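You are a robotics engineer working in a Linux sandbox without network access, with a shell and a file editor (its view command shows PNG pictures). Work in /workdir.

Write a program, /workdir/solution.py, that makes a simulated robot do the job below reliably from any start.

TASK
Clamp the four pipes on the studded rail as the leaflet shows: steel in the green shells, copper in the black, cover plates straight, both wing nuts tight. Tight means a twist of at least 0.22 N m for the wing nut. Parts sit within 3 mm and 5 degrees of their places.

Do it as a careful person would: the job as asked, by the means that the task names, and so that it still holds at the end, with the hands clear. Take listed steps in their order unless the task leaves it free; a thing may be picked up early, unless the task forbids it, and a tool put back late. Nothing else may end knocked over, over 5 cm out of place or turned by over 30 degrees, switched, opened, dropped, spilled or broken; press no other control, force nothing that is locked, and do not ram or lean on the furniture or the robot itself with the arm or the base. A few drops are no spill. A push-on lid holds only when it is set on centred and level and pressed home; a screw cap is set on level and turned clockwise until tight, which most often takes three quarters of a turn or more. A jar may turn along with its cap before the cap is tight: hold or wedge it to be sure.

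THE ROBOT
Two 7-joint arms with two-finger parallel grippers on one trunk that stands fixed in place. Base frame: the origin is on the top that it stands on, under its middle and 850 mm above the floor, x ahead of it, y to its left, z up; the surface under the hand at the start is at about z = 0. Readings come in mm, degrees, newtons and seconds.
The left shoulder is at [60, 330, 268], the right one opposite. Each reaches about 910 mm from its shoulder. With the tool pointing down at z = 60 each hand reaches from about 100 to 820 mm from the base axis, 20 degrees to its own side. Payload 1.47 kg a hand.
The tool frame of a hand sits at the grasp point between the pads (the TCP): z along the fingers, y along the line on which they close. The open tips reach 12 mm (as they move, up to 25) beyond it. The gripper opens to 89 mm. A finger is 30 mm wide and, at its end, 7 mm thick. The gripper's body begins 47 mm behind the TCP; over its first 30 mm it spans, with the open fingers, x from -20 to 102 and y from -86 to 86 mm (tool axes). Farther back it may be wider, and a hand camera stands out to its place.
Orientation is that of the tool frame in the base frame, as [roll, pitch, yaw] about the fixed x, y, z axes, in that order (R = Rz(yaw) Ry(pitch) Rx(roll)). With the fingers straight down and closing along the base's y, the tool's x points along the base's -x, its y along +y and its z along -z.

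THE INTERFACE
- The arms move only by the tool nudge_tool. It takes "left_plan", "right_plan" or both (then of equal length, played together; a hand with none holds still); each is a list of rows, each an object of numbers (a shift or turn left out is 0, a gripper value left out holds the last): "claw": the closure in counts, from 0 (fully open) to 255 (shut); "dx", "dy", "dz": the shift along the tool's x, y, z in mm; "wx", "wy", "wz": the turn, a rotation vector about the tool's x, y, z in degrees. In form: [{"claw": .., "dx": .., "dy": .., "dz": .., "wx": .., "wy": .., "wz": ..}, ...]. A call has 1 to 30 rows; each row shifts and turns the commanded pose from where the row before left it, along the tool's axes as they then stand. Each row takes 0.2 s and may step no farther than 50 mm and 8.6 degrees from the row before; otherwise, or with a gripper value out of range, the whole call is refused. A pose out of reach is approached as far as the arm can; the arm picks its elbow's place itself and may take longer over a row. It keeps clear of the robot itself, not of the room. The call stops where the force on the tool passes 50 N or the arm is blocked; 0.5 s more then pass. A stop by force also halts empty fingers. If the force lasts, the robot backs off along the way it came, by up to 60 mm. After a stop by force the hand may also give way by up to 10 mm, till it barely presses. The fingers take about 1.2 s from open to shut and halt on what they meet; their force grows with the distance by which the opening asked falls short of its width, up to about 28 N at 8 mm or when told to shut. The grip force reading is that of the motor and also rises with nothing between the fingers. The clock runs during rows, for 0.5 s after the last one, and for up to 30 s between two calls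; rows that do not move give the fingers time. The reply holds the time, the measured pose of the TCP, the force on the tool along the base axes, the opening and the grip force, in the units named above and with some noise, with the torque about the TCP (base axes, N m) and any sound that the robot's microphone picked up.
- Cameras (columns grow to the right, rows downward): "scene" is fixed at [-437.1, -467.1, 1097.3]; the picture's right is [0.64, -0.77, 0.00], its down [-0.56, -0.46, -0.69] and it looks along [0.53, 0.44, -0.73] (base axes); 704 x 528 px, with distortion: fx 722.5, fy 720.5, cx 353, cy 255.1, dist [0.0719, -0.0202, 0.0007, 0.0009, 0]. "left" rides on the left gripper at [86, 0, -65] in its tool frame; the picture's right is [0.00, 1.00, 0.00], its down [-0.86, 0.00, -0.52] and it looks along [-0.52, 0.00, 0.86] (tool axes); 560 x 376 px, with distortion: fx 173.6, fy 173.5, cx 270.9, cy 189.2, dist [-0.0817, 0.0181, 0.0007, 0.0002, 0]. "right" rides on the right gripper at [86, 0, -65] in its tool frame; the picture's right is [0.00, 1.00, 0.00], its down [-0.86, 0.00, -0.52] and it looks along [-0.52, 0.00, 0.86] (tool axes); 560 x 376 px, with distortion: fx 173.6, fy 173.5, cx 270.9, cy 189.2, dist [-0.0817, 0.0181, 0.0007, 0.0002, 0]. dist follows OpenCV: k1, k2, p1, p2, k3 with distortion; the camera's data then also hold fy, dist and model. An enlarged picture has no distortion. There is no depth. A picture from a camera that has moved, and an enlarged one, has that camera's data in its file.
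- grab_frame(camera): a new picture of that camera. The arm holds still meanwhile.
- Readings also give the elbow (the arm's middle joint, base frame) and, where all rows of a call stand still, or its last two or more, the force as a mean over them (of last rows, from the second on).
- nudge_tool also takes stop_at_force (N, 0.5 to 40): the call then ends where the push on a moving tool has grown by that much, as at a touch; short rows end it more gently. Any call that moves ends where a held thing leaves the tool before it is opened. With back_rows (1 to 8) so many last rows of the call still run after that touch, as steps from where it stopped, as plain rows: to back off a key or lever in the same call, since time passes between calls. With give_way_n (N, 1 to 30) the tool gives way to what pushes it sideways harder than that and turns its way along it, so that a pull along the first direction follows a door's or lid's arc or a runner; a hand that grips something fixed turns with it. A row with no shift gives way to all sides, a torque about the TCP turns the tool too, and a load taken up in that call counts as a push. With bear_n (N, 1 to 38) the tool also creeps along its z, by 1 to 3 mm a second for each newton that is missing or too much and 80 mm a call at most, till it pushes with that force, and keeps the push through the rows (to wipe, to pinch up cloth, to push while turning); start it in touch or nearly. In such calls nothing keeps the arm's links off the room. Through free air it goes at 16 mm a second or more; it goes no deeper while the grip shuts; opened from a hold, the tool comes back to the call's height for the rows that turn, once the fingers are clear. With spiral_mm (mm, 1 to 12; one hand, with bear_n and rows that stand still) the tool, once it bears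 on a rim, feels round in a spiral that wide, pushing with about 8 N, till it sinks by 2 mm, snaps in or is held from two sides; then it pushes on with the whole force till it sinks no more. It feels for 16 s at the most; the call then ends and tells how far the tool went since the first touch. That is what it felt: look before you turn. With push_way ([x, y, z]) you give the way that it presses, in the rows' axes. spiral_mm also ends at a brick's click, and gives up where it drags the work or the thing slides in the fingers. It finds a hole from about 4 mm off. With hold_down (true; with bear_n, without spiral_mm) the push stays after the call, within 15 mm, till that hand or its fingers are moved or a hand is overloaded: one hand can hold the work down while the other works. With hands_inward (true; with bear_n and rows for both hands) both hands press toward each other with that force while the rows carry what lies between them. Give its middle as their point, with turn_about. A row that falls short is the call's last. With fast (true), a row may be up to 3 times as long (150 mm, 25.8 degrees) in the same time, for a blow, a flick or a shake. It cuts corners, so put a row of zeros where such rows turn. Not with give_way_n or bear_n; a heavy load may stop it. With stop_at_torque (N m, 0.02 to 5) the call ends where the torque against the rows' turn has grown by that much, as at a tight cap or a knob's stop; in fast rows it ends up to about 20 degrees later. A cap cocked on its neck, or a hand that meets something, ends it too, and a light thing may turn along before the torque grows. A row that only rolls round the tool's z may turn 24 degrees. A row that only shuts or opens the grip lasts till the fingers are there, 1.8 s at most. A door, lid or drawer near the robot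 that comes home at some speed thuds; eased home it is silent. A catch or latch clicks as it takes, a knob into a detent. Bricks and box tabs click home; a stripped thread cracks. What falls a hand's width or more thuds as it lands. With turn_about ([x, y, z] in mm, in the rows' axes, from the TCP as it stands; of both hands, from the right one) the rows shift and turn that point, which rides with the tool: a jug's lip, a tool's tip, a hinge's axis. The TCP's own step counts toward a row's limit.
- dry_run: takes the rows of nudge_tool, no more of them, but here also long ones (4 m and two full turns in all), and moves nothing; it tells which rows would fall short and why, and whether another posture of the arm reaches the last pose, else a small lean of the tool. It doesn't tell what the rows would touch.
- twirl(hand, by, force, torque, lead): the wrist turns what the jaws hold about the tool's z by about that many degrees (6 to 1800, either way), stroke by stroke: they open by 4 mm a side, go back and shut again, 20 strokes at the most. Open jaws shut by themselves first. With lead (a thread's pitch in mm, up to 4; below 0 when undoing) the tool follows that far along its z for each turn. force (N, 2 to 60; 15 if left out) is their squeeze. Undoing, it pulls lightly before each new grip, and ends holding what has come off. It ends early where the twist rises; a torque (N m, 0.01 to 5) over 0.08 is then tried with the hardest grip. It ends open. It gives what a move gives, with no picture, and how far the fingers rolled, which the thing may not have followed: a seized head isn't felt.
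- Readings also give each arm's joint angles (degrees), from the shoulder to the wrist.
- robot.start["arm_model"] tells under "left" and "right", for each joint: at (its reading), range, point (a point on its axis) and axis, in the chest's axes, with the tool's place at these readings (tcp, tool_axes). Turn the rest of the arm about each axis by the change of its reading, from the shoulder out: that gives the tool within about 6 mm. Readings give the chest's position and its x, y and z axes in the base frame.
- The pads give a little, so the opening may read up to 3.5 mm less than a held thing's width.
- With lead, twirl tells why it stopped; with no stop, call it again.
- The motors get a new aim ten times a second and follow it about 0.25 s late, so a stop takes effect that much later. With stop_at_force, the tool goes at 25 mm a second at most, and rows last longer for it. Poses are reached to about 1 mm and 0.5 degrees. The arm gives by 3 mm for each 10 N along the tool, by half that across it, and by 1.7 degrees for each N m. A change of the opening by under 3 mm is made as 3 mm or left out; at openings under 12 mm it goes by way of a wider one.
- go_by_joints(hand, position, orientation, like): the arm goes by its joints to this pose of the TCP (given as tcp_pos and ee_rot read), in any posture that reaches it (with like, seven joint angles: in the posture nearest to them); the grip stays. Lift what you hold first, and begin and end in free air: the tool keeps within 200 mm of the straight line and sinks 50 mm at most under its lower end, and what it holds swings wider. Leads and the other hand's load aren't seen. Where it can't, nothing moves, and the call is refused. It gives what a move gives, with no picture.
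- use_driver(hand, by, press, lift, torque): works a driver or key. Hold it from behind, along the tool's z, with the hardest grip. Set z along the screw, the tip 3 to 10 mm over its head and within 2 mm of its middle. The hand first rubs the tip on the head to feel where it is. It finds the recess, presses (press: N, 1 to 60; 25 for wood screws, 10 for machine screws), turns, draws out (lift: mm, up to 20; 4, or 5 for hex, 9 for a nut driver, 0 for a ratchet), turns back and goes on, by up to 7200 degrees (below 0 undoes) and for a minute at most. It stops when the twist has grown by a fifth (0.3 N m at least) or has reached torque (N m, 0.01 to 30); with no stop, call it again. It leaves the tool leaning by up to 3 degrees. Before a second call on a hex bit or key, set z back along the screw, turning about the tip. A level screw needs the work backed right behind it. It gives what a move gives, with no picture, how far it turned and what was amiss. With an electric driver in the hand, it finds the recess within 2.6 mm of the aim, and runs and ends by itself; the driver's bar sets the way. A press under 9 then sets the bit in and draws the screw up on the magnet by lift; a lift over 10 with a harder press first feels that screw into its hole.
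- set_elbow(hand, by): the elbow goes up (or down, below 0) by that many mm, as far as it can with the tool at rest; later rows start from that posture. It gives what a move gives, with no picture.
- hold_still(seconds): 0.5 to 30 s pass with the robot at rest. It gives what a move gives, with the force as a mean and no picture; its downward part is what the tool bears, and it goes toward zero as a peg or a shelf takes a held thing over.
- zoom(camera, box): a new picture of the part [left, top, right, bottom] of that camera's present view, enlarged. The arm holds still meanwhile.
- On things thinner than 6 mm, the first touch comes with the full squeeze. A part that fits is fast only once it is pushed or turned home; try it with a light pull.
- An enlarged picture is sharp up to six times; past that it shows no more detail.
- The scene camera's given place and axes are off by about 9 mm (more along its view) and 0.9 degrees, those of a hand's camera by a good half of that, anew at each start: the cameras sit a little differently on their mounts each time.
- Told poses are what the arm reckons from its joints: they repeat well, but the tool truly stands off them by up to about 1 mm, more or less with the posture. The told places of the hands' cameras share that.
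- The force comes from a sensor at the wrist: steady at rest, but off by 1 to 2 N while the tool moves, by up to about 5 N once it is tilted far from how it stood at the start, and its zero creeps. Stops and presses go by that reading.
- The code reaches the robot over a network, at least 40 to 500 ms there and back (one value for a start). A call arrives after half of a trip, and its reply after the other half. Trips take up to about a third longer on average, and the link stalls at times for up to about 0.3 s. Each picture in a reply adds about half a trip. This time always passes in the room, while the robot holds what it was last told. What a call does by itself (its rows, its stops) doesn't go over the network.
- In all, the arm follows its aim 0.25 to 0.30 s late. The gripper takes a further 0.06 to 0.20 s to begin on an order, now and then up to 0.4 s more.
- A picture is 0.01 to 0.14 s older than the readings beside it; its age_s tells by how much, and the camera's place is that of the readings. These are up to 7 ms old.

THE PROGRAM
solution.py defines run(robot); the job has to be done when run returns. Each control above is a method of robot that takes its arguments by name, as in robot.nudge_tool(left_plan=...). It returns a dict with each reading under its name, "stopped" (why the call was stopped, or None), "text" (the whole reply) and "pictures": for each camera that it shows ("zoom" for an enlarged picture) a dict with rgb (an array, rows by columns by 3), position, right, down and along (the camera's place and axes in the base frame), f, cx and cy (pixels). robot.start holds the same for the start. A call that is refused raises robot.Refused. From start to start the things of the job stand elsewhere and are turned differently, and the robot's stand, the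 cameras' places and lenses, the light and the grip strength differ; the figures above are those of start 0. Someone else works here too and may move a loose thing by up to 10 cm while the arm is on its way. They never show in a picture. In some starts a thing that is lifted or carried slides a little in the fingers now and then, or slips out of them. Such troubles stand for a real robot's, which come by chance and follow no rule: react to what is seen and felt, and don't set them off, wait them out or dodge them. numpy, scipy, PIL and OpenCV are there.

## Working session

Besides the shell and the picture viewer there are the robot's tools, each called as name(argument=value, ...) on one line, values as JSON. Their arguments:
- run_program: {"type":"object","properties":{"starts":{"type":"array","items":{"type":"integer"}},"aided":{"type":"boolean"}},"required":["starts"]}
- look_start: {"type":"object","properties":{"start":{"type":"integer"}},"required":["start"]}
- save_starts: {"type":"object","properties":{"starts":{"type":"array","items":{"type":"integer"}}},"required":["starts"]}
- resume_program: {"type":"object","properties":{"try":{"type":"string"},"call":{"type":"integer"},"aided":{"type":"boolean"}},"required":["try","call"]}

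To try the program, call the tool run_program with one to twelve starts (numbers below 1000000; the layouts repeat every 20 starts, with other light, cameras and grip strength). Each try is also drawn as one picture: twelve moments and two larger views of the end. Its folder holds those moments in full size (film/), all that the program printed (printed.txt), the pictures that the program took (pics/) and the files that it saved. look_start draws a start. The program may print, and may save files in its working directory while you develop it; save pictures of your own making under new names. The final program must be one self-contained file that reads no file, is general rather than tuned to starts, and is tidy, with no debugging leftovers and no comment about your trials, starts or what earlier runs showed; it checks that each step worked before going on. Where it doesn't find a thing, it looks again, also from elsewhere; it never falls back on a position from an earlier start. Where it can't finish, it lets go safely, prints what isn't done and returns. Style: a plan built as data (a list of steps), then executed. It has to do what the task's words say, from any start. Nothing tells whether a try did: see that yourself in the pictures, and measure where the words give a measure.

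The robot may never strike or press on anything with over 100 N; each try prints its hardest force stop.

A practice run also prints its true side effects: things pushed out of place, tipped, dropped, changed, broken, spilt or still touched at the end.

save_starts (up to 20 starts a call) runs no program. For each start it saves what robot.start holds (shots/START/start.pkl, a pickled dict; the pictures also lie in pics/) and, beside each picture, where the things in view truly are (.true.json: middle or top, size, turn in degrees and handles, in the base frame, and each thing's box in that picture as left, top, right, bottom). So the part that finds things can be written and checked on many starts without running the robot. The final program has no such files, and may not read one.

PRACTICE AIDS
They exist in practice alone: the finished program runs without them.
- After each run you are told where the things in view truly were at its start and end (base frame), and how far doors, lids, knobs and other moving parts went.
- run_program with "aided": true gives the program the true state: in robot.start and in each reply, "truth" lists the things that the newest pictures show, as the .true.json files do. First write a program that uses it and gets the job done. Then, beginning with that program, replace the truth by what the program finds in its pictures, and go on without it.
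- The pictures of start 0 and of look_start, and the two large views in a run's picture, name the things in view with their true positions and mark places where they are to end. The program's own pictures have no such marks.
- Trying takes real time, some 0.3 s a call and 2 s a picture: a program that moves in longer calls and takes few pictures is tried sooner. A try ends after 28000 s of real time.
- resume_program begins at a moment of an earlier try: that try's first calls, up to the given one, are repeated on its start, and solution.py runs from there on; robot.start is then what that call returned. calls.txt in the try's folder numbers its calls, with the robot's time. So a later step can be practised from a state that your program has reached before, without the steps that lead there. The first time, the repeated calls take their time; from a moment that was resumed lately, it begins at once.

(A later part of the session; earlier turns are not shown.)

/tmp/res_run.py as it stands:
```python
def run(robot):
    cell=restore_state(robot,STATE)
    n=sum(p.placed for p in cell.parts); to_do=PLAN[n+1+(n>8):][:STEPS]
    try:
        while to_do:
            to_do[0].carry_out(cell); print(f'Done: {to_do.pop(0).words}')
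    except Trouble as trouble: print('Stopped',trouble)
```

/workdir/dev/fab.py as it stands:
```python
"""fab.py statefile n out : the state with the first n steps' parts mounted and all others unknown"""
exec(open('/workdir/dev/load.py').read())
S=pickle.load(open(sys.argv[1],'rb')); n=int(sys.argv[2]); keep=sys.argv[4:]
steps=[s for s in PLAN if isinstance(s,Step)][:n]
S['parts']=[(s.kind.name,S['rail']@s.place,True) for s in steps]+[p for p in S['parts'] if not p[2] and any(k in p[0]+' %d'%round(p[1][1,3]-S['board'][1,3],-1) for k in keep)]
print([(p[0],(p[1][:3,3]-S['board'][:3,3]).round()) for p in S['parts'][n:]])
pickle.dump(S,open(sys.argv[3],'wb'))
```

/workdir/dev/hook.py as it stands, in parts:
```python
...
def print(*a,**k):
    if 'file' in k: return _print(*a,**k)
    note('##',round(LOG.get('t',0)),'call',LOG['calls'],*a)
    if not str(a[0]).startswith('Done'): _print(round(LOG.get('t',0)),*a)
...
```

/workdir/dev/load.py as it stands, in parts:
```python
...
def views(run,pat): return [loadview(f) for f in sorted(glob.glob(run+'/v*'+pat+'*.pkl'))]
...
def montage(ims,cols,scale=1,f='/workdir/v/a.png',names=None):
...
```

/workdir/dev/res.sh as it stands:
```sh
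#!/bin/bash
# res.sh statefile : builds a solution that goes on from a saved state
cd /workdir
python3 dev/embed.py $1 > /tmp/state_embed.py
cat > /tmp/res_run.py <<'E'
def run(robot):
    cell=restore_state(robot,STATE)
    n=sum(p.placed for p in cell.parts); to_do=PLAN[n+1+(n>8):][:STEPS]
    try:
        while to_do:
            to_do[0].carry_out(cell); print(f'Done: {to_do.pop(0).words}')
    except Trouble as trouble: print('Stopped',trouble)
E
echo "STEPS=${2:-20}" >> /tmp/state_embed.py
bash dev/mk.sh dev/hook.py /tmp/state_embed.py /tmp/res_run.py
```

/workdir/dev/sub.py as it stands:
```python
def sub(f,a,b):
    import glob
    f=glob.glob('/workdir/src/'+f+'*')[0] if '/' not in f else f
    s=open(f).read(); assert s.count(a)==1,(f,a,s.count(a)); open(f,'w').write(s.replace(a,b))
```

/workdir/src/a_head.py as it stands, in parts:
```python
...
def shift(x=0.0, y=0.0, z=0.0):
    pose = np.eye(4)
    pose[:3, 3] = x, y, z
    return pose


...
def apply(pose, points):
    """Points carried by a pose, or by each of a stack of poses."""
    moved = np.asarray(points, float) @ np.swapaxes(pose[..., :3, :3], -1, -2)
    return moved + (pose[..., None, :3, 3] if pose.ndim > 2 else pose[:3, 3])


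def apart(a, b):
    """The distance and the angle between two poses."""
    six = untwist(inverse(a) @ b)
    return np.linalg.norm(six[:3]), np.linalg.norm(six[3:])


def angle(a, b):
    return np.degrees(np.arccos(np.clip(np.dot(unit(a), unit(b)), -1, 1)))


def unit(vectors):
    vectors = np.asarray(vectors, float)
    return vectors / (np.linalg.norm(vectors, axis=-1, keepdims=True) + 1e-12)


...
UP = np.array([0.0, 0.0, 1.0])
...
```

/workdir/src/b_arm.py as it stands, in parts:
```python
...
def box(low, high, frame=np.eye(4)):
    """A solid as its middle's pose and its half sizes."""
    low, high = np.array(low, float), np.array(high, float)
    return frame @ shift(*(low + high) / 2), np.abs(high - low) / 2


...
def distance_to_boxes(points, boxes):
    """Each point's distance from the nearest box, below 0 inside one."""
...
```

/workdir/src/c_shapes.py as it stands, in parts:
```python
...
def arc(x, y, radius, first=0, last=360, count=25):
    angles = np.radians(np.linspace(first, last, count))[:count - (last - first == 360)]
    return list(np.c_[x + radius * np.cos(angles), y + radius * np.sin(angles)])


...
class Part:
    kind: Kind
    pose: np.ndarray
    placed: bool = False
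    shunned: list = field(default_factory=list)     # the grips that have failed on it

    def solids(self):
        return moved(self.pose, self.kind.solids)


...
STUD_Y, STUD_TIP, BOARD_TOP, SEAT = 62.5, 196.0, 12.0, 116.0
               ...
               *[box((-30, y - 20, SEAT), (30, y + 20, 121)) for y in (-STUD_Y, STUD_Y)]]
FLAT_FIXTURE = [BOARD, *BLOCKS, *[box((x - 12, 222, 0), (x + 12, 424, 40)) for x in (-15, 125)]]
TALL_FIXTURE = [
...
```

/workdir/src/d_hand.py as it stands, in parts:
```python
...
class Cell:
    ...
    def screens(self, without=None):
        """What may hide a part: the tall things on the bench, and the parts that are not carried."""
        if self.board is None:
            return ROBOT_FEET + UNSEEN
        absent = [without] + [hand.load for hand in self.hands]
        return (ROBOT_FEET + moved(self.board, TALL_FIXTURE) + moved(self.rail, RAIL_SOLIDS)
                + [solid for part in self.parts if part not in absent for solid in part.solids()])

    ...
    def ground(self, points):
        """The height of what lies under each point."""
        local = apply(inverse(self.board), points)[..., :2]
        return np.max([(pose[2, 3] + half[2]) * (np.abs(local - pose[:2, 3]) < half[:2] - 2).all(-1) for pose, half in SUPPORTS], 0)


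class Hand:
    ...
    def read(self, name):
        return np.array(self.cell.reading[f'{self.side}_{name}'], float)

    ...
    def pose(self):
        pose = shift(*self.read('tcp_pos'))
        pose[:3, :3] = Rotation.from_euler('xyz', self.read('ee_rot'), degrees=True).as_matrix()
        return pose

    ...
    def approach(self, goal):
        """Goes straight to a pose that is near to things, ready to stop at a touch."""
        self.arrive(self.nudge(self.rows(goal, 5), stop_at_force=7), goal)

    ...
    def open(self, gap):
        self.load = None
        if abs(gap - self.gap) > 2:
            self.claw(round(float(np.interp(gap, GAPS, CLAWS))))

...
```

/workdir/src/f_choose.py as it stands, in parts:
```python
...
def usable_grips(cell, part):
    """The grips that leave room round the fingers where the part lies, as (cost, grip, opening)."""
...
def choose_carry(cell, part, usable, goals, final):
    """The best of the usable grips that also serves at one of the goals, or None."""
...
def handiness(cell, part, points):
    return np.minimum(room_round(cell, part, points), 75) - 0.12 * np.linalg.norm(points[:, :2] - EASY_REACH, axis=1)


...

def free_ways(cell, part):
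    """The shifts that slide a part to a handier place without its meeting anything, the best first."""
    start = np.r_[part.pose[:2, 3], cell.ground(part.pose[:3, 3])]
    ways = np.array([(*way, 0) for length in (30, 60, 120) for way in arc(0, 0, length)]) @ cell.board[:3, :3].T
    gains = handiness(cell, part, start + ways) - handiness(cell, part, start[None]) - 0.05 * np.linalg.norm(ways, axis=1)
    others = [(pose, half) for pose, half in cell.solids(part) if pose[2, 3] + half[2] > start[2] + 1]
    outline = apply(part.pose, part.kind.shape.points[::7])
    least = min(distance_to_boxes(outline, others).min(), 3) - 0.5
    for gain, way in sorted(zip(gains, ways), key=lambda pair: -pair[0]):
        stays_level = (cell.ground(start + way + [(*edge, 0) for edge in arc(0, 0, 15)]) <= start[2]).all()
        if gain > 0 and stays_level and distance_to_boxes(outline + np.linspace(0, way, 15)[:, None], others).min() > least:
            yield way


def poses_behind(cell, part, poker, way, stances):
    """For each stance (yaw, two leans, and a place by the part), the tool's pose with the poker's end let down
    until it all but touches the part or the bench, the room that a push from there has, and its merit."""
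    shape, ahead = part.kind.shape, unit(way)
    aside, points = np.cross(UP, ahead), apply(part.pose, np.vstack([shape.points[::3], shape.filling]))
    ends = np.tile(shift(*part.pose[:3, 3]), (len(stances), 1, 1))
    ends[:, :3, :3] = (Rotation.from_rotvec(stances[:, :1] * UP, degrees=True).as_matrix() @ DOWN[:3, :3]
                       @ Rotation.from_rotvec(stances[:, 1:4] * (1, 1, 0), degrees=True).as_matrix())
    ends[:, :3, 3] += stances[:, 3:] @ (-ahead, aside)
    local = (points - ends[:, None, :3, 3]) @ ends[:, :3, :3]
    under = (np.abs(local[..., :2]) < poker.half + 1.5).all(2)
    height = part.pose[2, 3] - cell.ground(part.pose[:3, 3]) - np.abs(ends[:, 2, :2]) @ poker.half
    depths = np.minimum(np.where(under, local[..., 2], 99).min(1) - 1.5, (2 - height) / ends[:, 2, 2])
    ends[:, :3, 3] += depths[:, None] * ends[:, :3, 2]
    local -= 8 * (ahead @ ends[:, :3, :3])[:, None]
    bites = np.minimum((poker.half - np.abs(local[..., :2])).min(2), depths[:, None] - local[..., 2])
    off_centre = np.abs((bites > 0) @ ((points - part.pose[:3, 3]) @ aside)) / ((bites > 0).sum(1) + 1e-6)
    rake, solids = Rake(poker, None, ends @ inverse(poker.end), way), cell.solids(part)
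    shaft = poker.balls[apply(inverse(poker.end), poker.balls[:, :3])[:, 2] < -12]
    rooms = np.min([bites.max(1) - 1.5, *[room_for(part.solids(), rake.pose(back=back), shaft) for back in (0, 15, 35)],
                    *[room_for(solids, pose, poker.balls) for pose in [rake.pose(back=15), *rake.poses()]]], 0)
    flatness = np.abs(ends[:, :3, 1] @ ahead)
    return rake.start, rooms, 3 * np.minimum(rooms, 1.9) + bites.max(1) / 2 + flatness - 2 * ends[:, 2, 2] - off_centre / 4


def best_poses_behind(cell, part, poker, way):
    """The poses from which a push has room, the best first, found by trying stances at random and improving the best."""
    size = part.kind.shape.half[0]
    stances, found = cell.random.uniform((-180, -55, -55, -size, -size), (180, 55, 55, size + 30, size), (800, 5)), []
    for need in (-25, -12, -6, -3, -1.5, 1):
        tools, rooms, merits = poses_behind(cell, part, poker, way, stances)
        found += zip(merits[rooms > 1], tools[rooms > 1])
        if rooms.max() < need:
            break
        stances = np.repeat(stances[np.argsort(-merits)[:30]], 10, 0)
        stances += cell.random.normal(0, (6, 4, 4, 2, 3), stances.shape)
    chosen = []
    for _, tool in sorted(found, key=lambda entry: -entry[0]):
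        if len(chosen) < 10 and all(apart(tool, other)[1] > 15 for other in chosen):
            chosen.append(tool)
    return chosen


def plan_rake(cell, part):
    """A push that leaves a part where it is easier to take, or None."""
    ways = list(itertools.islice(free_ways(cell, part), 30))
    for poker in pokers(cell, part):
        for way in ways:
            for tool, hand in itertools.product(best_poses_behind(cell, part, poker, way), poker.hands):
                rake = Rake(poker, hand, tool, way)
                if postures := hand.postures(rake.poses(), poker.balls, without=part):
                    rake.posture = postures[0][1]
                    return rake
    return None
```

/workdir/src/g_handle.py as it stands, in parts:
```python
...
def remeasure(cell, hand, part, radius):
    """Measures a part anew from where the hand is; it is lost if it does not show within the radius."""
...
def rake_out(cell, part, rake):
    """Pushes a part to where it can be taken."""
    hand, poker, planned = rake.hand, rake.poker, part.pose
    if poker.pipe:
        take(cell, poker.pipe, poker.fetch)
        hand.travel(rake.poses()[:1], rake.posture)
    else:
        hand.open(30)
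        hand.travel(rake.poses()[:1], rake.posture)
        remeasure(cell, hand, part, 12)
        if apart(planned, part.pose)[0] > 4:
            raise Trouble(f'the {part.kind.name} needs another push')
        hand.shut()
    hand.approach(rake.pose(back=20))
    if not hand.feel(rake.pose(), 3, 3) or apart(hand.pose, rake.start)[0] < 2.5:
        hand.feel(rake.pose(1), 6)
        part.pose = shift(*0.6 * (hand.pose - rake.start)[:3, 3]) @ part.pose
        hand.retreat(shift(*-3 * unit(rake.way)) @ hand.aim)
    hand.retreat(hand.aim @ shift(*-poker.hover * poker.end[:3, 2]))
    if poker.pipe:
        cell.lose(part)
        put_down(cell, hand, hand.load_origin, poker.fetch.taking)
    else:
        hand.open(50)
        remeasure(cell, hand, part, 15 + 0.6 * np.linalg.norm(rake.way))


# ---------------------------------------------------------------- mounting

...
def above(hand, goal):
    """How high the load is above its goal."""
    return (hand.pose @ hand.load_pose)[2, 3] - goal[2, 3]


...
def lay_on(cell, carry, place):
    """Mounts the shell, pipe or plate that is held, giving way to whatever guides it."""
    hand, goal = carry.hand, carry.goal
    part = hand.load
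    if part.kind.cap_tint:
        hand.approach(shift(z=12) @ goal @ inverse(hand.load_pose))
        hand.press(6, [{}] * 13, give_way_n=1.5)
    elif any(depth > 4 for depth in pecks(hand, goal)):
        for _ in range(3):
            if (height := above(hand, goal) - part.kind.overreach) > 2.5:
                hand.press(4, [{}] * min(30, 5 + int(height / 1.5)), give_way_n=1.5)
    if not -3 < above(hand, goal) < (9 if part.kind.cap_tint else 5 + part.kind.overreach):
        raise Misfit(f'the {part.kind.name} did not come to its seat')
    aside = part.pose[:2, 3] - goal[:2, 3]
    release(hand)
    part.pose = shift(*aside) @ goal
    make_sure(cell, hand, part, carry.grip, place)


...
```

```bash
cd /workdir && cat > /tmp/ed.py <<'E'
exec(open('dev/sub.py').read())
sub('c_',"*[box((x - 12, 222, 0), (x + 12, 424, 40)) for x in (-15, 125)]]","*[box((x - 9, 224, 0), (x + 9, 422, 31)) for x in (-12, 122)]]")
sub('c_',"""    shunned: list = field(default_factory=list)     # the grips that have failed on it
""","""    shunned: list = field(default_factory=list)     # the grips that have failed on it
    barred: list = field(default_factory=list)      # the ways in which a push has failed to move it
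""")
sub('f_','''def free_ways(cell, part):
    """The shifts that slide a part to a handier place without its meeting anything, the best first."""
    start = np.r_[part.pose[:2, 3], cell.ground(part.pose[:3, 3])]
    ways = np.array([(*way, 0) for length in (30, 60, 120) for way in arc(0, 0, length)]) @ cell.board[:3, :3].T
    gains = handiness(cell, part, start + ways) - handiness(cell, part, start[None]) - 0.05 * np.linalg.norm(ways, axis=1)
    others = [(pose, half) for pose, half in cell.solids(part) if pose[2, 3] + half[2] > start[2] + 1]
    outline = apply(part.pose, part.kind.shape.points[::7])
    least = min(distance_to_boxes(outline, others).min(), 3) - 0.5
    for gain, way in sorted(zip(gains, ways), key=lambda pair: -pair[0]):
        stays_level = (cell.ground(start + way + [(*edge, 0) for edge in arc(0, 0, 15)]) <= start[2]).all()
        if gain > 0 and stays_level and distance_to_boxes(outline + np.linspace(0, way, 15)[:, None], others).min() > least:
            yield way
''','''def slides_freely(part, way, solids, leeway):
    """Whether a shift takes a part no nearer to the solids than it is, or keeps clear of them."""
    outline = apply(part.pose, part.kind.shape.points[::7])
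    distances = distance_to_boxes(outline + np.linspace(0, way, 15)[:, None], solids)
    return distances.min() > min(distances[0].min(), 3) - leeway


def handy_ways(cell, part):
    """The shifts that slide a part to a handier place, the best first."""
    start = np.r_[part.pose[:2, 3], cell.ground(part.pose[:3, 3])]
    ways = np.array([(*way, 0) for length in (30, 60, 120) for way in arc(0, 0, length)]) @ cell.board[:3, :3].T
    gains = handiness(cell, part, start + ways) - handiness(cell, part, start[None]) - 0.05 * np.linalg.norm(ways, axis=1)
    others = [(pose, half) for pose, half in cell.solids(part) if pose[2, 3] + half[2] > start[2] + 1]
    for gain, way in sorted(zip(gains, ways), key=lambda pair: -pair[0]):
        stays_level = (cell.ground(start + way + [(*edge, 0) for edge in arc(0, 0, 15)]) <= start[2]).all()
        if gain > 0 and stays_level and slides_freely(part, way, others, 0.5):
            yield way


def could_be_taken(cell, part, way):
    """Whether a part could be taken after a shift."""
    pose, part.pose = part.pose, shift(*way) @ part.pose
    carry = choose_carry(cell, part, usable_grips(cell, part), [part.pose], False)
    part.pose = pose
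    return carry is not None


def lengthwise_ways(cell, pipe):
    """The shifts along its axis that bring a pipe's middle out from between its neighbours, the shortest first."""
    for length, side in itertools.product(range(30, 151, 15), (1, -1)):
        axis = side * unit(pipe.pose[:3, 0] * (1, 1, 0))
        if slides_freely(pipe, length * axis, cell.screens(pipe), 5) and could_be_taken(cell, pipe, (length - 12) * axis):
            yield length * axis


def free_ways(cell, part):
    """The shifts that are worth trying on a part; a pipe on the rack goes only lengthwise."""
    ways = list(itertools.islice(lengthwise_ways(cell, part), 6)) if part.kind.cap_tint else []
    if not part.kind.cap_tint or cell.ground(part.pose[:3, 3]) <= BOARD_TOP:
        ways += itertools.islice(handy_ways(cell, part), 30)
    return [way for way in ways if sum(angle(way, other) < 35 for other in part.barred) < 2]
''')
sub('f_','''    height = part.pose[2, 3] - cell.ground(part.pose[:3, 3]) - np.abs(ends[:, 2, :2]) @ poker.half
''','''    floor = part.pose[2, 3] + 2 if part.kind.cap_tint else cell.ground(part.pose[:3, 3])      # a pipe is met above the rack's lips
    height = part.pose[2, 3] - floor - np.abs(ends[:, 2, :2]) @ poker.half
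''')
sub('f_','''    size = part.kind.shape.half[0]
    stances, found = cell.random.uniform((-180, -55, -55, -size, -size), (180, 55, 55, size + 30, size), (800, 5)), []
''','''    size = part.kind.shape.half[0]
    width = min(np.abs(part.kind.shape.corners @ part.pose[:3, :3].T @ np.cross(UP, unit(way))).max() + 16, size)
    stances, found = cell.random.uniform((-180, -55, -55, -size, -width), (180, 55, 55, size + 30, width), (800, 5)), []
''')
sub('f_',"    ways = list(itertools.islice(free_ways(cell, part), 30))\n","    ways = free_ways(cell, part)\n")
sub('g_','''    hand.approach(rake.pose(back=20))
''','''    part.barred.append(rake.way)
    hand.approach(rake.pose(back=20))
''')
sub('g_',"part.pose = shift(*0.6 * (hand.pose - rake.start)[:3, 3]) @ part.pose","part.pose = shift(*(0.95 if part.kind.cap_tint else 0.6) * (hand.pose - rake.start)[:3, 3]) @ part.pose")
sub('g_','''        remeasure(cell, hand, part, 15 + 0.6 * np.linalg.norm(rake.way))
''','''        remeasure(cell, hand, part, 15 + 0.6 * np.linalg.norm(rake.way))
        if apart(planned, part.pose)[0] > 8:
            part.barred.clear()
''')
sub('g_','''    if not -3 < above(hand, goal) < (9 if part.kind.cap_tint else 5 + part.kind.overreach):
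''','''    lowest, highest = (-9, 9) if part.kind.cap_tint else (-3, 5 + part.kind.overreach)     # a pipe's height in the fingers is not seen
    if not lowest < above(hand, goal) < highest:
''')
E
python3 /tmp/ed.py && python3 dev/fab.py runs/044_start206/s115_steel.pkl 2 /tmp/s206.pkl green black copper cover wing "steel pipe 300" && bash dev/res.sh /tmp/s206.pkl 2
```

```text
[('cover plate', array([ 154., -265.,   23.])), ('cover plate', array([ 154., -330.,   23.])), ('green shell', array([ -47., -320.,   21.])), ('green shell', array([ -47., -390.,   21.])), ('black shell', array([ 137., -433.,   16.])), ('black shell', array([  55., -180.,   19.])), ('black shell', array([  55., -390.,   19.])), ('black shell', array([  55., -320.,   19.])), ('wing nut', array([ 256., -416.,   20.])), ('wing nut', array([ 266., -356.,   20.])), ('copper pipe', array([ 55., 354.,  29.])), ('copper pipe', array([ 54., 404.,  29.])), ('steel pipe', array([ 54., 301.,  33.]))]
```

resume_program(try="042_start206", call=126, aided=true)

```text
start 206: the program ran to its end; ended at 704 s after 288 calls; force stops 0; side effects: none; picture: runs/047_start206/film.png
truly, at the start (base frame, mm): green clamp shell middle [170.0, 237.0, 19.0], turned 108.0 degrees; green clamp shell middle [258.0, 2.0, 21.0], turned 173.0 degrees; green clamp shell middle [240.0, -120.0, 21.0], turned -90.0 degrees; green clamp shell middle [240.0, -190.0, 21.0], turned -90.0 degrees; steel pipe middle [340.0, 445.0, 32.0], turned 0.0 degrees; steel pipe middle [340.0, 501.0, 32.0], turned 0.0 degrees; black clamp shell middle [341.0, 20.0, 19.0], turned -90.0 degrees; black clamp shell middle [423.0, -233.0, 17.0], turned -55.0 degrees; black clamp shell middle [341.0, -120.0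, 19.0], turned -90.0 degrees; black clamp shell middle [341.0, -190.0, 19.0], turned -90.0 degrees; copper pipe middle [340.0, 554.0, 29.0], turned 0.0 degrees; copper pipe middle [340.0, 604.0, 29.0], turned 0.0 degrees; cover plate middle [440.0, -65.0, 24.0], turned -90.0 degrees; cover plate middle [440.0, -130.0, 24.0], turned -90.0 degrees; wing nut middle [541.0, -216.0, 20.0], turned -61.0 degrees; wing nut middle [552.0, -156.0, 20.0], turned 152.0 degrees
truly, at the end (base frame, mm): green clamp shell middle [285.0, 138.0, 125.0], turned 90.0 degrees; green clamp shell middle [285.0, 262.0, 125.0], turned -90.0 degrees; green clamp shell middle [240.0, -120.0, 21.0], turned -90.0 degrees; green clamp shell middle [240.0, -190.0, 21.0], turned -90.0 degrees; steel pipe middle [261.0, 200.0, 134.0], turned -90.0 degrees; steel pipe middle [309.0, 200.0, 134.0], turned -90.0 degrees; black clamp shell middle [341.0, 20.0, 19.0], turned -90.0 degrees; black clamp shell middle [423.0, -233.0, 17.0], turned -55.0 degrees; black clamp shell middle [341.0, -120.0, 19.0], turned -90.0 degrees; black clamp shell middle [341.0, -190.0, 19.0], turned -90.0 degrees; copper pipe middle [340.0, 554.0, 29.0], turned 0.0 degrees; copper pipe middle [340.0, 604.0, 29.0], turned 0.0 degrees; cover plate middle [440.0, -65.0, 24.0], turned -90.0 degrees; cover plate middle [440.0, -130.0, 24.0], turned -90.0 degrees; wing nut middle [541.0, -216.0, 20.0], turned -61.0 degrees; wing nut middle [552.0, -156.0, 20.0], turned 152.0 degrees
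286 far steel pipe: the steel pipe is not where it was
328 far steel pipe: the fingers did not get hold of the steel pipe
338 far steel pipe: the fingers did not get hold of the steel pipe
345 far steel pipe: the fingers did not get hold of the steel pipe
355 far steel pipe: the fingers did not get hold of the steel pipe
364 far steel pipe: the steel pipe needs another push
373 far steel pipe: the steel pipe needs another push
393 far steel pipe: the steel pipe is not where it was
548 far steel pipe: the steel pipe needs another push
604 far steel pipe: the fingers did not get hold of the steel pipe
644 near steel pipe: the steel pipe needs another push
650 near steel pipe: the steel pipe is not where it was
```

```bash
cd /workdir && grep -v "q 0.0[0-9] " runs/047_start206/log.txt | cut -c1-215 | head -150
```

```text
  identify ['v018_examine-r-steel'] [ 30. 256.  20.] -> [ 54.5 305.   32.5] yaw 1.9 up [0. 0. 1.] q 0.33 err [-0.8  3.8  0.5] (yaw 0.0 tilt 0)
  identify ['v027_examine-l-steel'] [-93. 313.  20.] -> [-86.1 302.4  27.4] yaw 86.5 up [0.03 0.   1.  ] q 0.14 err [-141.4    1.3   -4.6] (yaw 0.0 tilt 0)
  identify ['v035_examine-r-steel'] [   6. -356.   20.] -> [  10.5 -308.4   35.3] yaw 85.4 up [0. 0. 1.] q 0.34 err [ -44.8 -609.5    3.3] (yaw 0.0 tilt 0)
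 take 163 steel pipe [  10.5 -308.4   35.3] right FINAL w 25.0 o 41 at [-1.   0.  -3.7] lean 15 -> 15 goal [ 24.   -0.  134.1] tip 0
## 286 call 166 far steel pipe: the steel pipe is not where it was
  identify ['v050_examine-r-steel'] [ 240. -239.   20.] -> [ 252.6 -289.2   24.5] yaw 90.3 up [0. 0. 1.] q 0.23 err [ 197.3 -590.4   -7.5] (yaw 0.0 tilt 0)
 take 184 steel pipe [ 54.5 301.3  32.5] left FINAL w 25.0 o 41 at [ 0.   0.  -7.8] lean 0 -> 0 goal [ 24.   -0.  134.1] tip 0
  identify ['v051_remeasure-l-steel'] [ 54. 301.  33.] -> [ 54.9 301.3  32.5] yaw -0.1 up [ 0. -0.  1.] q 0.81 err [-0.4  0.1  0.5] (yaw 0.0 tilt 0)
    move 191 {'stop_at_force': 5} [ 0.4 -0.2 -6.3] turn -0 gap 40 F [-0.8 -0.9  1.5] T [ 0.07 -0.04 -0.01] 1.5s stopped in row 4 (left hand): the force on the tool changed by as much
## 328 call 192 far steel pipe: the fingers did not get hold of the steel pipe
 take 192 steel pipe [ 54.9 301.3  32.5] left FINAL w 25.0 o 41 at [ 0.   0.  -7.8] lean 0 -> 0 goal [ 24.   -0.  134.1] tip 0
  identify ['v052_remeasure-l-steel'] [ 55. 301.  33.] -> [ 55.1 300.3  32.5] yaw -0.1 up [ 0. -0.  1.] q 0.84 err [-0.1 -0.9  0.5] (yaw 0.0 tilt 0)
    move 196 {'stop_at_force': 5} [ 0.5 -0.5 -6.6] turn -0 gap 40 F [-0.9 -0.6  1. ] T [ 0.09 -0.02  0.01] 1.5s stopped in row 4 (left hand): the force on the tool changed by as much
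## 338 call 197 far steel pipe: the fingers did not get hold of the steel pipe
 take 197 steel pipe [ 55.1 300.3  32.5] left FINAL w 25.0 o 41 at [ 0.   0.  -7.8] lean 0 -> 0 goal [ 24.   -0.  134.1] tip 0
  identify ['v053_remeasure-l-steel'] [ 55. 300.  33.] -> [ 54.9 300.6  32.5] yaw -0.1 up [ 0. -0.  1.] q 0.83 err [-0.4 -0.6  0.5] (yaw 0.0 tilt 0)
    move 201 {'stop_at_force': 5} [-0.1  0.4 -6.3] turn 0 gap 40 F [-0.8 -0.7  0.8] T [ 0.07 -0.06  0.  ] 1.5s stopped in row 4 (left hand): the force on the tool changed by as much
## 345 call 202 far steel pipe: the fingers did not get hold of the steel pipe
 take 202 steel pipe [ 54.9 300.6  32.5] left FINAL w 25.0 o 41 at [ 0.   0.  -7.8] lean 0 -> 0 goal [ 24.   -0.  134.1] tip 0
  identify ['v054_remeasure-l-steel'] [ 55. 301.  33.] -> [ 54.7 300.6  32.5] yaw -0.1 up [ 0. -0.  1.] q 0.80 err [-0.6 -0.6  0.5] (yaw 0.0 tilt 0)
    move 206 {'stop_at_force': 5} [ 0.1  0.3 -6.5] turn -0 gap 40 F [-1.1 -1.   1.1] T [ 0.13 -0.08  0.01] 1.6s stopped in row 4 (left hand): the force on the tool changed by as much
## 355 call 207 far steel pipe: the fingers did not get hold of the steel pipe
 rake 207 steel pipe [ 252.6 -289.2   24.5] right by [-30.   0.  -0.] tool z [ 0.14  0.03 -0.99] y [0.37 0.93 0.08] end [ 281.1 -294.1   31.5] [ 0.14  0.03 -0.99] 
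  identify ['v055_remeasure-r-steel'] [ 253. -289.   25.] -> [ 260.7 -293.8   24.5] yaw 91.3 up [0. 0. 1.] q 0.21 err [ 205.4 -594.9   -7.5] (yaw 0.0 tilt 0)
## 364 call 211 far steel pipe: the steel pipe needs another push
 rake 211 steel pipe [ 260.7 -293.8   24.5] right by [-30.   0.  -0.] tool z [ 0.59  0.47 -0.66] y [-0.05 -0.79 -0.61] end [ 288.7 -295.2   39.7] [ 0.59  0.47 -0.66] 
  identify ['v056_remeasure-r-steel'] [ 261. -294.   25.] -> [ 254.8 -299.9   24.5] yaw 90.0 up [0. 0. 1.] q 0.27 err [ 199.5 -601.1   -7.5] (yaw 0.0 tilt 0)
## 373 call 215 far steel pipe: the steel pipe needs another push
 rake 215 steel pipe [ 254.8 -299.9   24.5] right by [-30.   0.  -0.] tool z [ 0.22  0.03 -0.98] y [-0.98  0.04 -0.22] end [ 275.8 -302.1   30.6] [ 0.22  0.03 -0.98] 
  identify ['v057_remeasure-r-steel'] [ 255. -300.   25.] -> [ 256.5 -298.3   24.5] yaw 88.3 up [0. 0. 1.] q 0.29 err [ 201.2 -599.4   -7.5] (yaw 0.0 tilt 0)
  identify ['v058_remeasure-r-steel'] [ 228. -298.   24.] -> [ 234.8 -291.    24.6] yaw 91.7 up [0. 0. 1.] q 0.15 err [ 179.5 -592.2   -7.4] (yaw 0.0 tilt 0)
## 393 call 227 far steel pipe: the steel pipe is not where it was
  identify ['v061_examine-r-steel'] [ 213. -233.   20.] -> [ 176.8 -229.4   24.5] yaw 2.3 up [0. 0. 1.] q 0.12 err [ 121.5 -530.5   -7.5] (yaw 0.0 tilt 0)
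  identify ['v068_examine-r-steel'] [ 222. -233.   20.] -> [ 171.9 -235.9   24.5] yaw 3.9 up [0. 0. 1.] q 0.11 err [ 116.7 -537.1   -7.5] (yaw 0.0 tilt 0)
  identify ['v093_examine-l-steel'] [216. 385.  20.] -> [102.4 332.9  33.2] yaw -1.0 up [-0. -0.  1.] q 0.31 err [ 1.2  2.7 -3.8] (yaw 0.0 tilt 164)
 rake 275 steel pipe [ 54.7 300.6  32.5] left by [-45.   0.  -0.] tool z [ 0.04 -0.38 -0.92] y [ 0.99 -0.07  0.07] end [167.  289.4  44.8] [ 0.04 -0.38 -0.92] 
  identify ['v094_remeasure-l-steel'] [ 55. 301.  33.] -> [ 54.9 300.3  32.5] yaw -0.1 up [ 0. -0.  1.] q 0.58 err [-0.4 -0.9  0.5] (yaw 0.0 tilt 0)
    move 281 {'stop_at_force': 3} [  1.   -5.4 -13.8] turn -0 gap 0 F [-0.8  0.1  0.9] T [-0.02 -0.12  0.03] 2.2s stopped in row 7 (left hand): the force on the tool changed by as much
  identify ['v095_remeasure-l-steel'] [ 55. 300.  33.] -> [ 54.9 301.3  32.5] yaw -0.1 up [ 0. -0.  1.] q 0.47 err [-0.4  0.1  0.5] (yaw 0.0 tilt 0)
  raked to [ 54.9 301.3  32.5]
 rake 284 steel pipe [ 54.9 301.3  32.5] left by [-45.   0.  -0.] tool z [-0.18 -0.37 -0.91] y [-0.98  0.07  0.17] end [167.4 290.1  43.8] [-0.18 -0.37 -0.91] 
  identify ['v096_remeasure-l-steel'] [ 55. 301.  33.] -> [ 55.3 301.6  32.5] yaw -0.4 up [0. 0. 1.] q 0.82 err [0.1 0.4 0.5] (yaw 0.0 tilt 0)
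  identify ['v097_remeasure-l-steel'] [ 12. 302.  32.] -> [  6.8 300.5  32.4] yaw 0.3 up [ 0. -0.  1.] q 0.61 err [ 0.5 -0.7  0.4] (yaw 0.0 tilt 0)
  raked to [  6.8 300.5  32.4]
 rake 295 steel pipe [  6.8 300.5  32.4] left by [-30.  -0.  -0.] tool z [ 0.22  0.39 -0.9 ] y [ 0.98 -0.11  0.19] end [121.5 315.   44.2] [ 0.22  0.39 -0.9 ] 
  identify ['v098_remeasure-l-steel'] [  7. 300.  32.] -> [  6.6 300.1  32.4] yaw -0.1 up [0. 0. 1.] q 0.61 err [ 0.3 -1.   0.4] (yaw 0.0 tilt 0)
    move 302 {'stop_at_force': 3} [  2.5   4.1 -10.2] turn 0 gap 0 F [-0.7 -0.3  0.9] T [ 0.   -0.07 -0.04] 2.0s stopped in row 6 (left hand): the force on the tool changed by as much
  identify ['v099_remeasure-l-steel'] [  7. 300.  32.] -> [  6.6 299.8  32.4] yaw -0.1 up [ 0. -0.  1.] q 0.57 err [ 0.3 -1.4  0.4] (yaw 0.0 tilt 0)
  raked to [  6.6 299.8  32.4]
 rake 305 steel pipe [  6.6 299.8  32.4] left by [-30.   0.  -0.] tool z [-0.01 -0.2  -0.98] y [-0.59 -0.79  0.17] end [128.9 293.6  39.3] [-0.01 -0.2  -0.98] 
  identify ['v100_remeasure-l-steel'] [  7. 300.  32.] -> [  6.6 301.1  32.4] yaw -0.1 up [ 0. -0.  1.] q 0.99 err [ 0.3 -0.   0.4] (yaw 0.0 tilt 0)
    move 312 {'stop_at_force': 3} [  0.   -2.1 -13.3] turn 0 gap 0 F [0.3 0.2 0.5] T [-0.01  0.   -0.02] 2.1s stopped in row 7 (left hand): the force on the tool changed by as much
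  identify ['v101_remeasure-l-steel'] [  7. 301.  32.] -> [  7.2 300.1  32.4] yaw 0.3 up [ 0. -0.  1.] q 0.87 err [ 0.9 -1.   0.4] (yaw 0.0 tilt 0)
  raked to [  7.2 300.1  32.4]
 rake 315 steel pipe [102.4 332.9  33.2] left by [45. -1. -0.] tool z [-0.18 -0.06 -0.98] y [-0.18 -0.98  0.1 ] end [-27.4 337.4  40.6] [-0.18 -0.06 -0.98] 
  identify ['v102_remeasure-l-steel'] [102. 333.  33.] -> [ 96.9 329.   32.4] yaw -0.7 up [-0.  0.  1.] q 0.21 err [-4.4 -1.2 -4.6] (yaw 0.0 tilt 164)
## 548 call 318 far steel pipe: the steel pipe needs another push
 rake 318 steel pipe [ 96.9 329.   32.4] left by [45. -1. -0.] tool z [-0.33 -0.29 -0.9 ] y [-0.94  0.11  0.31] end [-24.5 321.3  43.5] [-0.33 -0.29 -0.9 ] 
  identify ['v103_remeasure-l-steel'] [ 97. 329.  32.] -> [ 99.4 331.   32.4] yaw -0.7 up [-0. -0.  1.] q 0.99 err [-1.9  0.8 -4.6] (yaw 0.0 tilt 164)
    move 323 {'stop_at_force': 3} [ -4.8  -4.6 -14. ] turn 0 gap 0 F [-0.9 -0.2  1. ] T [-0.05 -0.05  0.  ] 2.2s stopped in row 7 (left hand): the force on the tool changed by as much
  identify ['v104_remeasure-l-steel'] [ 99. 331.  32.] -> [ 99.4 331.3  32.4] yaw -0.7 up [-0. -0.  1.] q 0.82 err [-1.9  1.1 -4.6] (yaw 0.0 tilt 164)
  raked to [ 99.4 331.3  32.4]
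 rake 326 steel pipe [ 99.4 331.3  32.4] left by [45. -1. -0.] tool z [-0.28 -0.6  -0.75] y [-0.91  0.41  0.01] end [-25.4 321.1  47.1] [-0.28 -0.6  -0.75] 
  identify ['v105_remeasure-l-steel'] [ 99. 331.  32.] -> [100.8 330.3  32.4] yaw -0.3 up [-0.  0.  1.] q 0.52 err [-0.4  0.1 -4.6] (yaw 0.0 tilt 164)
  identify ['v106_remeasure-l-steel'] [143. 330.  32.] -> [146.1 329.4  32.5] yaw -0.7 up [-0. -0.  1.] q 0.52 err [ 1.8 -0.7 -3.5] (yaw -1.0 tilt 162)
  raked to [146.1 329.4  32.5]
 take 338 steel pipe [  7.2 300.1  32.4] left FINAL w 25.0 o 41 at [-1.   0.  -3.7] lean 15 -> 15 goal [ 24.   -0.  134.1] tip 0
  identify ['v107_remeasure-l-steel'] [  7. 300.  32.] -> [  6.8 300.1  32.4] yaw 0.3 up [ 0. -0.  1.] q 0.92 err [ 0.5 -1.   0.4] (yaw 0.0 tilt 0)
## 604 call 346 far steel pipe: the fingers did not get hold of the steel pipe
 take 346 steel pipe [  6.8 300.1  32.4] left FINAL w 25.0 o 41 at [-0.5  0.  -1.8] lean 15 -> 15 goal [ 24.   -0.  134.1] tip 0
  identify ['v108_remeasure-l-steel'] [  7. 300.  32.] -> [  5.9 300.1  32.4] yaw 0.3 up [ 0. -0.  1.] q 0.47 err [-0.3 -1.1  0.4] (yaw 0.0 tilt 0)
  gap 24.8 force [-0.7  1.1  0.3] [ 0.   0.  -0.3  0.   0.2  0. ]
  in hand 108 [0. 0. 0.] [0. 0. 0.] gap 24.8 err [-0.3  0.1  0.4] (yaw 0.0 tilt 0)
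REFUSED go_by_joints was refused: it found no way there; nothing moved {'hand': 'left', 'position': [281.9209139086747, 248.86484934133654, 391.3694317637038], 'orientation': [-151.68748073419886, -18.75062149802465
  in hand 108 [0. 0. 0.] [0. 0. 0.] gap 24.8 err [-0.6 -0.2 -0.3] (yaw -90.0 tilt 0)
    move 362 {'bear_n': 6} [  0.   -0.6 -11.8] turn 0 gap 25 F [ 0.7 -0.7  3.3] T [ 0.16 -0.09 -0.03] 3.4s 
  release at [ 24.3  -0.4 133.9] [ 0.7 -0.7  3.3]
  on rail v109_measuremounted-l-steel [ 0.  -0.2  0.   0.   0.  -0.2] q 1.30 err [-0.2 -0.6  0.1] (yaw -90.0 tilt 0)
  rail ['v109_measuremounted-l-steel'] [284.8 199.5  -0. ] -0.3 q 0.44
## 638 call 366 Done: far steel pipe
 rake 366 steel pipe [146.1 329.4  32.5] left by [30. -0. -0.] tool z [ 0.04 -0.09 -0.99] y [ 0.09  0.99 -0.09] end [ 17.7 331.3  37.9] [ 0.04 -0.09 -0.99] 
  identify ['v110_remeasure-l-steel'] [146. 329.  33.] -> [158.6 328.9  32.5] yaw -1.0 up [-0. -0.  1.] q 0.49 err [14.3 -1.3 -3.5] (yaw -1.0 tilt 162)
## 644 call 369 near steel pipe: the steel pipe needs another push
 take 369 steel pipe [158.6 328.9  32.5] left FINAL w 25.0 o 41 at [30.   0.  -7.8] lean 0 -> 0 goal [-24.    0.  134.1] tip 0
## 650 call 372 near steel pipe: the steel pipe is not where it was
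  identify ['v115_examine-l-steel'] [207. 328.  20.] -> [144.3 329.9  32.5] yaw -1.3 up [0. 0. 1.] q 0.40 err [ 0.  -0.3 -3.5] (yaw -1.0 tilt 162)
 rake 377 steel pipe [144.3 329.9  32.5] left by [30. -1.  0.] tool z [-0.02  0.34 -0.94] y [ 1.   -0.07 -0.05] end [ 26.3 341.6  42.2] [-0.02  0.34 -0.94] 
  identify ['v116_remeasure-l-steel'] [144. 330.  33.] -> [146.4 329.2  32.5] yaw -0.0 up [0. 0. 1.] q 0.61 err [ 2.1 -1.  -3.5] (yaw -1.0 tilt 162)
  identify ['v117_remeasure-l-steel'] [175. 329.  33.] -> [174.5 326.2  32.5] yaw 1.0 up [0. 0. 1.] q 0.55 err [ 1.3 -7.  -1.5] (yaw 3.0 tilt 165)
  raked to [174.5 326.2  32.5]
 take 388 steel pipe [174.5 326.2  32.5] left FINAL w 25.0 o 41 at [15.   0.  -7.8] lean 0 -> 0 goal [-24.    0.  134.1] tip 0
  identify ['v118_remeasure-l-steel'] [175. 326.  32.] -> [172.8 330.2  32.5] yaw 2.3 up [0. 0. 1.] q 0.58 err [-0.5 -3.  -1.5] (yaw 3.0 tilt 165)
  gap 24.8 force [-1.4  2.3  0.3] [ 0.8  0.  -0.4  0.  -0.3  0. ]
  in hand 118 [0. 0. 0.] [0. 0. 0.] gap 24.8 err [ 0.5 -0.7 -1.5] (yaw 2.0 tilt 165)
  in hand 118 [0. 0. 0.] [0. 0. 0.] gap 24.8 err [-0.6  0.2 -0.9] (yaw -90.0 tilt 165)
    move 400 {'bear_n': 6} [-0.1  0.  -9.4] turn 0 gap 25 F [-1.   1.1  3.7] T [-0.38 -0.08  0.  ] 3.4s 
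  release at [-23.8  -0.4 135.6] [-1.   1.1  3.7]
  on rail v119_measuremounted-l-steel [-0.8 -0.3  0.   0.   0.  -0.3] q 1.41 err [-0.4  0.3  0.1] (yaw -90.0 tilt 165)
  rail ['v119_measuremounted-l-steel'] [284.9 200.4  -0. ] -0.1 q 0.38
## 704 call 403 Done: near steel pipe
```

```bash
cd /workdir && cat src/e2_fit.py dev/truth.py; python3 - <<'E'
exec(open('dev/load.py').read())
vs=views('runs/047_start206','survey')
print([v.name for v in vs])
montage([v.rgb for v in vs[:12]],4,0.75,names=[v.name for v in vs[:12]])
E
```

```text
# ---------------------------------------------------------------- fitting shapes to pictures

class Outline:
    """The edges of a shape that show in a view, when it has a pose (local) in the camera's frame."""

    def __init__(self, view, shape, local, solids=(), every=1):
        rays = unit(inverse(local)[:3, 3] - shape.points)
        first, second = (rays * shape.first).sum(1), (rays * shape.second).sum(1)
        chosen = np.flatnonzero((first * second < 0) | (shape.sharp & (first > 0) & (second > 0)))[::every]
        points, rays, ways = shape.points[chosen], rays[chosen], shape.ways[chosen]
        bulge, outward = unit(shape.first[chosen] + shape.second[chosen]), np.cross(ways, rays)
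        weights = np.linalg.norm(outward, axis=1) * shape.spacing * every
        outward = unit(outward) * np.where((outward * bulge).sum(1) < 0, -1, 1)[:, None]
        march = rays[:, None] * np.geomspace(0.7, 2 * shape.half.max(), 14)[:, None]
        rim = (first * second < 0)[chosen] & ~shape.holds((points + 0.8 * outward)[:, None] - march).any(1)
        seen = apply(local, points)
        pixels = view.pixels(seen)
        along, out = (view.pixels(apply(local, points + 0.2 * way)) - pixels for way in (ways, outward))
        normals = unit(along[:, ::-1] * (1, -1))
        normals *= np.where((normals * out).sum(1) < 0, -1, 1)[:, None]
        keep = ~shape.holds((points + 0.5 * bulge)[:, None] + march).any(1)
        self.length = weights[keep].sum()
        if solids:
            keep &= view.shows(pixels) & ~hidden_by(solids, view.camera[:3, 3], apply(view.camera, seen))
        self.view, self.points, self.pixels, self.normals = view, points[keep], pixels[keep], normals[keep]
        self.rim, self.weights, self.scales = rim[keep], weights[keep], view.focal / np.maximum(seen[keep, 2], 1)
        self.bins = np.round(np.arctan2(*self.normals.T[::-1]) * BINS / np.pi).astype(int) % BINS

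    def contrast(self, colour, pixels, steps):
        """The likeness to a colour a step inside and a step outside the edge."""
        likeness = self.view.likeness(colour)
        return sample(likeness, pixels - steps), sample(likeness, pixels + steps)

    def matches(self, colour, reach):
        """For each point, the pixel within reach that is likeliest its edge, and how much that counts."""
        span = np.maximum(reach * self.scales, 2.0)
        steps = span[:, None] * np.linspace(-1, 1, int(np.clip(4 * span.max(), 9, 61)) | 1)
        line = self.pixels[:, None] + steps[..., None] * self.normals[:, None]
        across, along = self.normals[:, None], self.normals[:, None, ::-1] * (1, -1)
        slope = sum(sample(self.view.tone, line + 0.7 * across + k * along) - sample(self.view.tone, line - 0.7 * across + k * along)
                    for k in (-1.5, 0, 1.5))
        strength = np.linalg.norm(slope, axis=2) / 4.2
        merit = np.sqrt(np.minimum(strength, 0.15)) * np.exp(-0.7 * (steps / span[:, None]) ** 2)
        if colour:
            inner, outer = self.contrast(colour, line, across * np.maximum(0.8 * self.scales, 2)[:, None, None])
            merit *= np.where(self.rim[:, None], 0.4 + 0.3 * inner + np.maximum(inner - outer, 0), 1)
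        peaks = (strength[:, 1:-1] > strength[:, :-2]) & (strength[:, 1:-1] >= strength[:, 2:])
        rows, best = np.arange(len(steps)), np.argmax(merit[:, 1:-1] * peaks, 1) + 1
        before, peak, after = (strength[rows, best + k] for k in (-1, 0, 1))
        fine = np.clip(0.5 * (before - after) / np.minimum(before - 2 * peak + after, -1e-9), -0.5, 0.5)
        offsets = steps[rows, best] + fine * (steps[:, 1] - steps[:, 0])
        weights = self.weights * peaks.any(1) * np.clip((peak - 0.008) / 0.04, 0, 1)
        return self.pixels + offsets[:, None] * self.normals, weights

    def evidence(self, colour):
        """How many mm of edge speak for the shape being there, less those that speak against it."""
        if not len(self.points):
            return 0.0
        steps = np.maximum(0.6 * self.scales, 1.0)[:, None, None] * np.linspace(-1, 1, 5)[:, None]
        line = np.clip(np.round(self.pixels[:, None] + steps * self.normals[:, None]), 0, self.view.size - 1).astype(int)
        merit = self.view.edges()[self.bins[:, None], line[..., 1], line[..., 0]].max(1) - 0.35
        if colour:
            inner, outer = self.contrast(colour, self.pixels, self.normals * np.maximum(1.2 * self.scales, 2)[:, None])
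            merit += self.rim * (inner - 0.4 * outer - 0.6)
        return float(merit @ self.weights)


def adjust(sights, spread, reaches):
    """The parameters with which the shapes fit their views best.

    A sight is (view, shape, colour, solids, place); place turns the parameters into the shape's
    pose in the camera's frame. The spread tells how far from zero each parameter is likely to be.
    """
    spread = np.array(spread, float)
    values = np.zeros(len(spread))
    for reach in reaches:
        slopes, misfits, weights = [], [], []
        for view, shape, colour, solids, place in sights:
            outline = Outline(view, shape, place(values), solids, every=1 + (reach > 2))
            if not len(outline.points):
                continue
            targets, weight = outline.matches(colour, reach)
            trials = np.array([place(values + step) for step in np.vstack([0 * values, 0.01 * np.diag(spread)])])
            across = ((view.pixels(apply(trials, outline.points)) - targets) * outline.normals).sum(2) / outline.scales
            slopes.append((across[1:] - across[0]).T / 0.01)
            misfits.append(across[0])
            weights.append(weight)
        if not slopes:
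            break
        slopes, misfits, weights = np.vstack(slopes), np.concatenate(misfits), np.concatenate(weights)
        step, tolerance = np.zeros(len(spread)), max(reach / 3.5, 0.25)
        for _ in range(6):
            trust = weights / (1 + ((misfits + slopes @ step) / tolerance) ** 2) / tolerance ** 2 / 10
            step = -np.linalg.solve((slopes.T * trust) @ slopes + np.eye(len(spread)), (slopes.T * trust) @ misfits + values / spread)
        values = values + step * spread
    return values


def nudged(pose, six, axes=np.eye(4)):
    """A pose shifted along, and turned about its own middle round, the given axes."""
    frame = axes.copy()
    frame[:3, 3] = pose[:3, 3]
    return frame @ twist(six) @ inverse(frame) @ pose


def refine(views, shape, colour, pose, spread, reaches, solids=(), axes=np.eye(4)):
    """The pose near the given one that fits the views best."""
    sights = [(view, shape, colour, [*solids, *view.fingers()], lambda six, back=inverse(view.camera): back @ nudged(pose, six, axes))
              for view in views]
    return nudged(pose, adjust(sights, spread, reaches), axes)


def judge(views, shape, colour, pose, solids=()):
    """The evidence for a pose, for each mm of edge that ought to show, and in all."""
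    outlines = [Outline(view, shape, inverse(view.camera) @ pose, [*solids, *view.fingers()]) for view in views]
    evidence = sum(outline.evidence(colour) for outline in outlines)
    return evidence / (sum(max(outline.weights.sum(), 0.5 * outline.length) for outline in outlines) + 1), evidence


class Scanner:
    """A coarse map of a view, for sliding outlines over it."""

    def __init__(self, view, colour, scale, cell):
        self.view, self.shrink, self.cell = view, min(1.0, 1 / (scale * cell)), max(cell, 1 / scale)
        wide = np.ones((int(1.2 * cell * scale) * 2 + 1,) * 2, np.uint8)
        maps = [blur(cv2.dilate(edges, wide), 0.7 * cell * scale) - 0.4 for edges in view.edges()]
        maps += [view.likeness(colour) - 0.7, 0.1 - 0.4 * view.likeness(colour)] if colour else [0 * maps[0]] * 2
        self.maps = np.array([cv2.resize(layer, None, fx=self.shrink, fy=self.shrink, interpolation=cv2.INTER_AREA) for layer in maps])
        self.windows = {}

    def slide(self, outline, radius):
        """The best merit of an outline within a radius (mm) of where it is, and the shift in pixels that has it."""
        reach = int(radius / self.cell) + 1
        if reach not in self.windows:
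            padded = np.pad(self.maps, [(0, 0)] + [(2 * reach + 1,) * 2] * 2, constant_values=-0.03)
            self.windows[reach] = np.lib.stride_tricks.sliding_window_view(padded, (2 * reach + 1,) * 2, (1, 2))
        windows, rim = self.windows[reach], outline.rim
        steps = outline.normals[rim] * 1.8 * self.cell * outline.scales[rim, None]
        pixels = np.vstack([outline.pixels, outline.pixels[rim] - steps, outline.pixels[rim] + steps])
        layers = np.r_[outline.bins, np.repeat([BINS, BINS + 1], rim.sum())]
        weights = np.r_[outline.weights, outline.weights[rim], outline.weights[rim]].astype(np.float32)
        cells = np.clip(np.round((pixels + 0.5) * self.shrink - 0.5).astype(int) + reach + 1, 0, np.array(windows.shape[2:0:-1]) - 1)
        merits = np.tensordot(weights, windows[layers, cells[:, 1], cells[:, 0]], 1)
        row, column = np.unravel_index(np.argmax(merits), merits.shape)
        return float(merits[row, column]), np.array([column - reach, row - reach]) / self.shrink

    def place(self, shape, pose, radius, every=3):
        """The best merit of a shape when it is slid level from a pose, and the pose that has it."""
        view = self.view
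        merit, pixels = self.slide(Outline(view, shape, inverse(view.camera) @ pose, every=every), radius)
        return merit, shift(*view.point(view.where(pose[:3, 3]) + pixels, pose[2, 3]) - pose[:3, 3]) @ pose
KINDS={'green clamp shell':GREEN,'black clamp shell':BLACK,'steel pipe':STEEL,'copper pipe':COPPER,'cover plate':PLATE,'wing nut':NUT}
def truth_rail(ts):
    p=max([t['centre'] for t in ts if t['name']=='cover plate'],key=lambda c:c[1]); return shift(p[0]-155,p[1]+265,0)
def truth_part(t,rail,sign=1):
    k=KINDS[t['name']]; c=np.array(t['centre'],float); rel=c-rail[:3,3]
    if k in (GREEN,BLACK,PLATE):
        R=turn(z=t['yaw']+90)
        if t['tilt']>170: R=R@turn(x=180)
        elif t['tilt']>2:
            R=(turn(y=-t['tilt']) if rel[0]<-90 else turn(x=t['tilt']))@R
        if t['tilt'] in (0,180): c[2]=t['foot_top_z'][0]+k.shape.half[2]
    elif k is NUT:
        roll=np.degrees(np.arcsin((np.ptp(t['foot_top_z'])-16)/41))*1.07 if t['tilt']>45 else 0
        R=turn(z=t['yaw'])@turn(y=roll*(1 if np.sin(np.radians(t['yaw']))<0 else -1))@turn(x=sign*t['tilt'])
    else: R=turn(z=t['yaw']); c[2]=20+k.shape.half[2]
    return Part(k,shift(*c)@R)
['v001_survey-r', 'v005_survey-r', 'v009_survey-r', 'v013_survey-r', 'v017_survey-r', 'v021_survey-l', 'v026_survey-l', 'v030_survey-r', 'v034_survey-r', 'v037_survey-r', 'v041_survey-r', 'v045_survey-r', 'v049_survey-r', 'v059_survey-r', 'v063_survey-r', 'v067_survey-r', 'v071_survey-r', 'v075_survey-r', 'v079_survey-r', 'v083_survey-r', 'v087_survey-r', 'v091_survey-l', 'v112_survey-l']
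```

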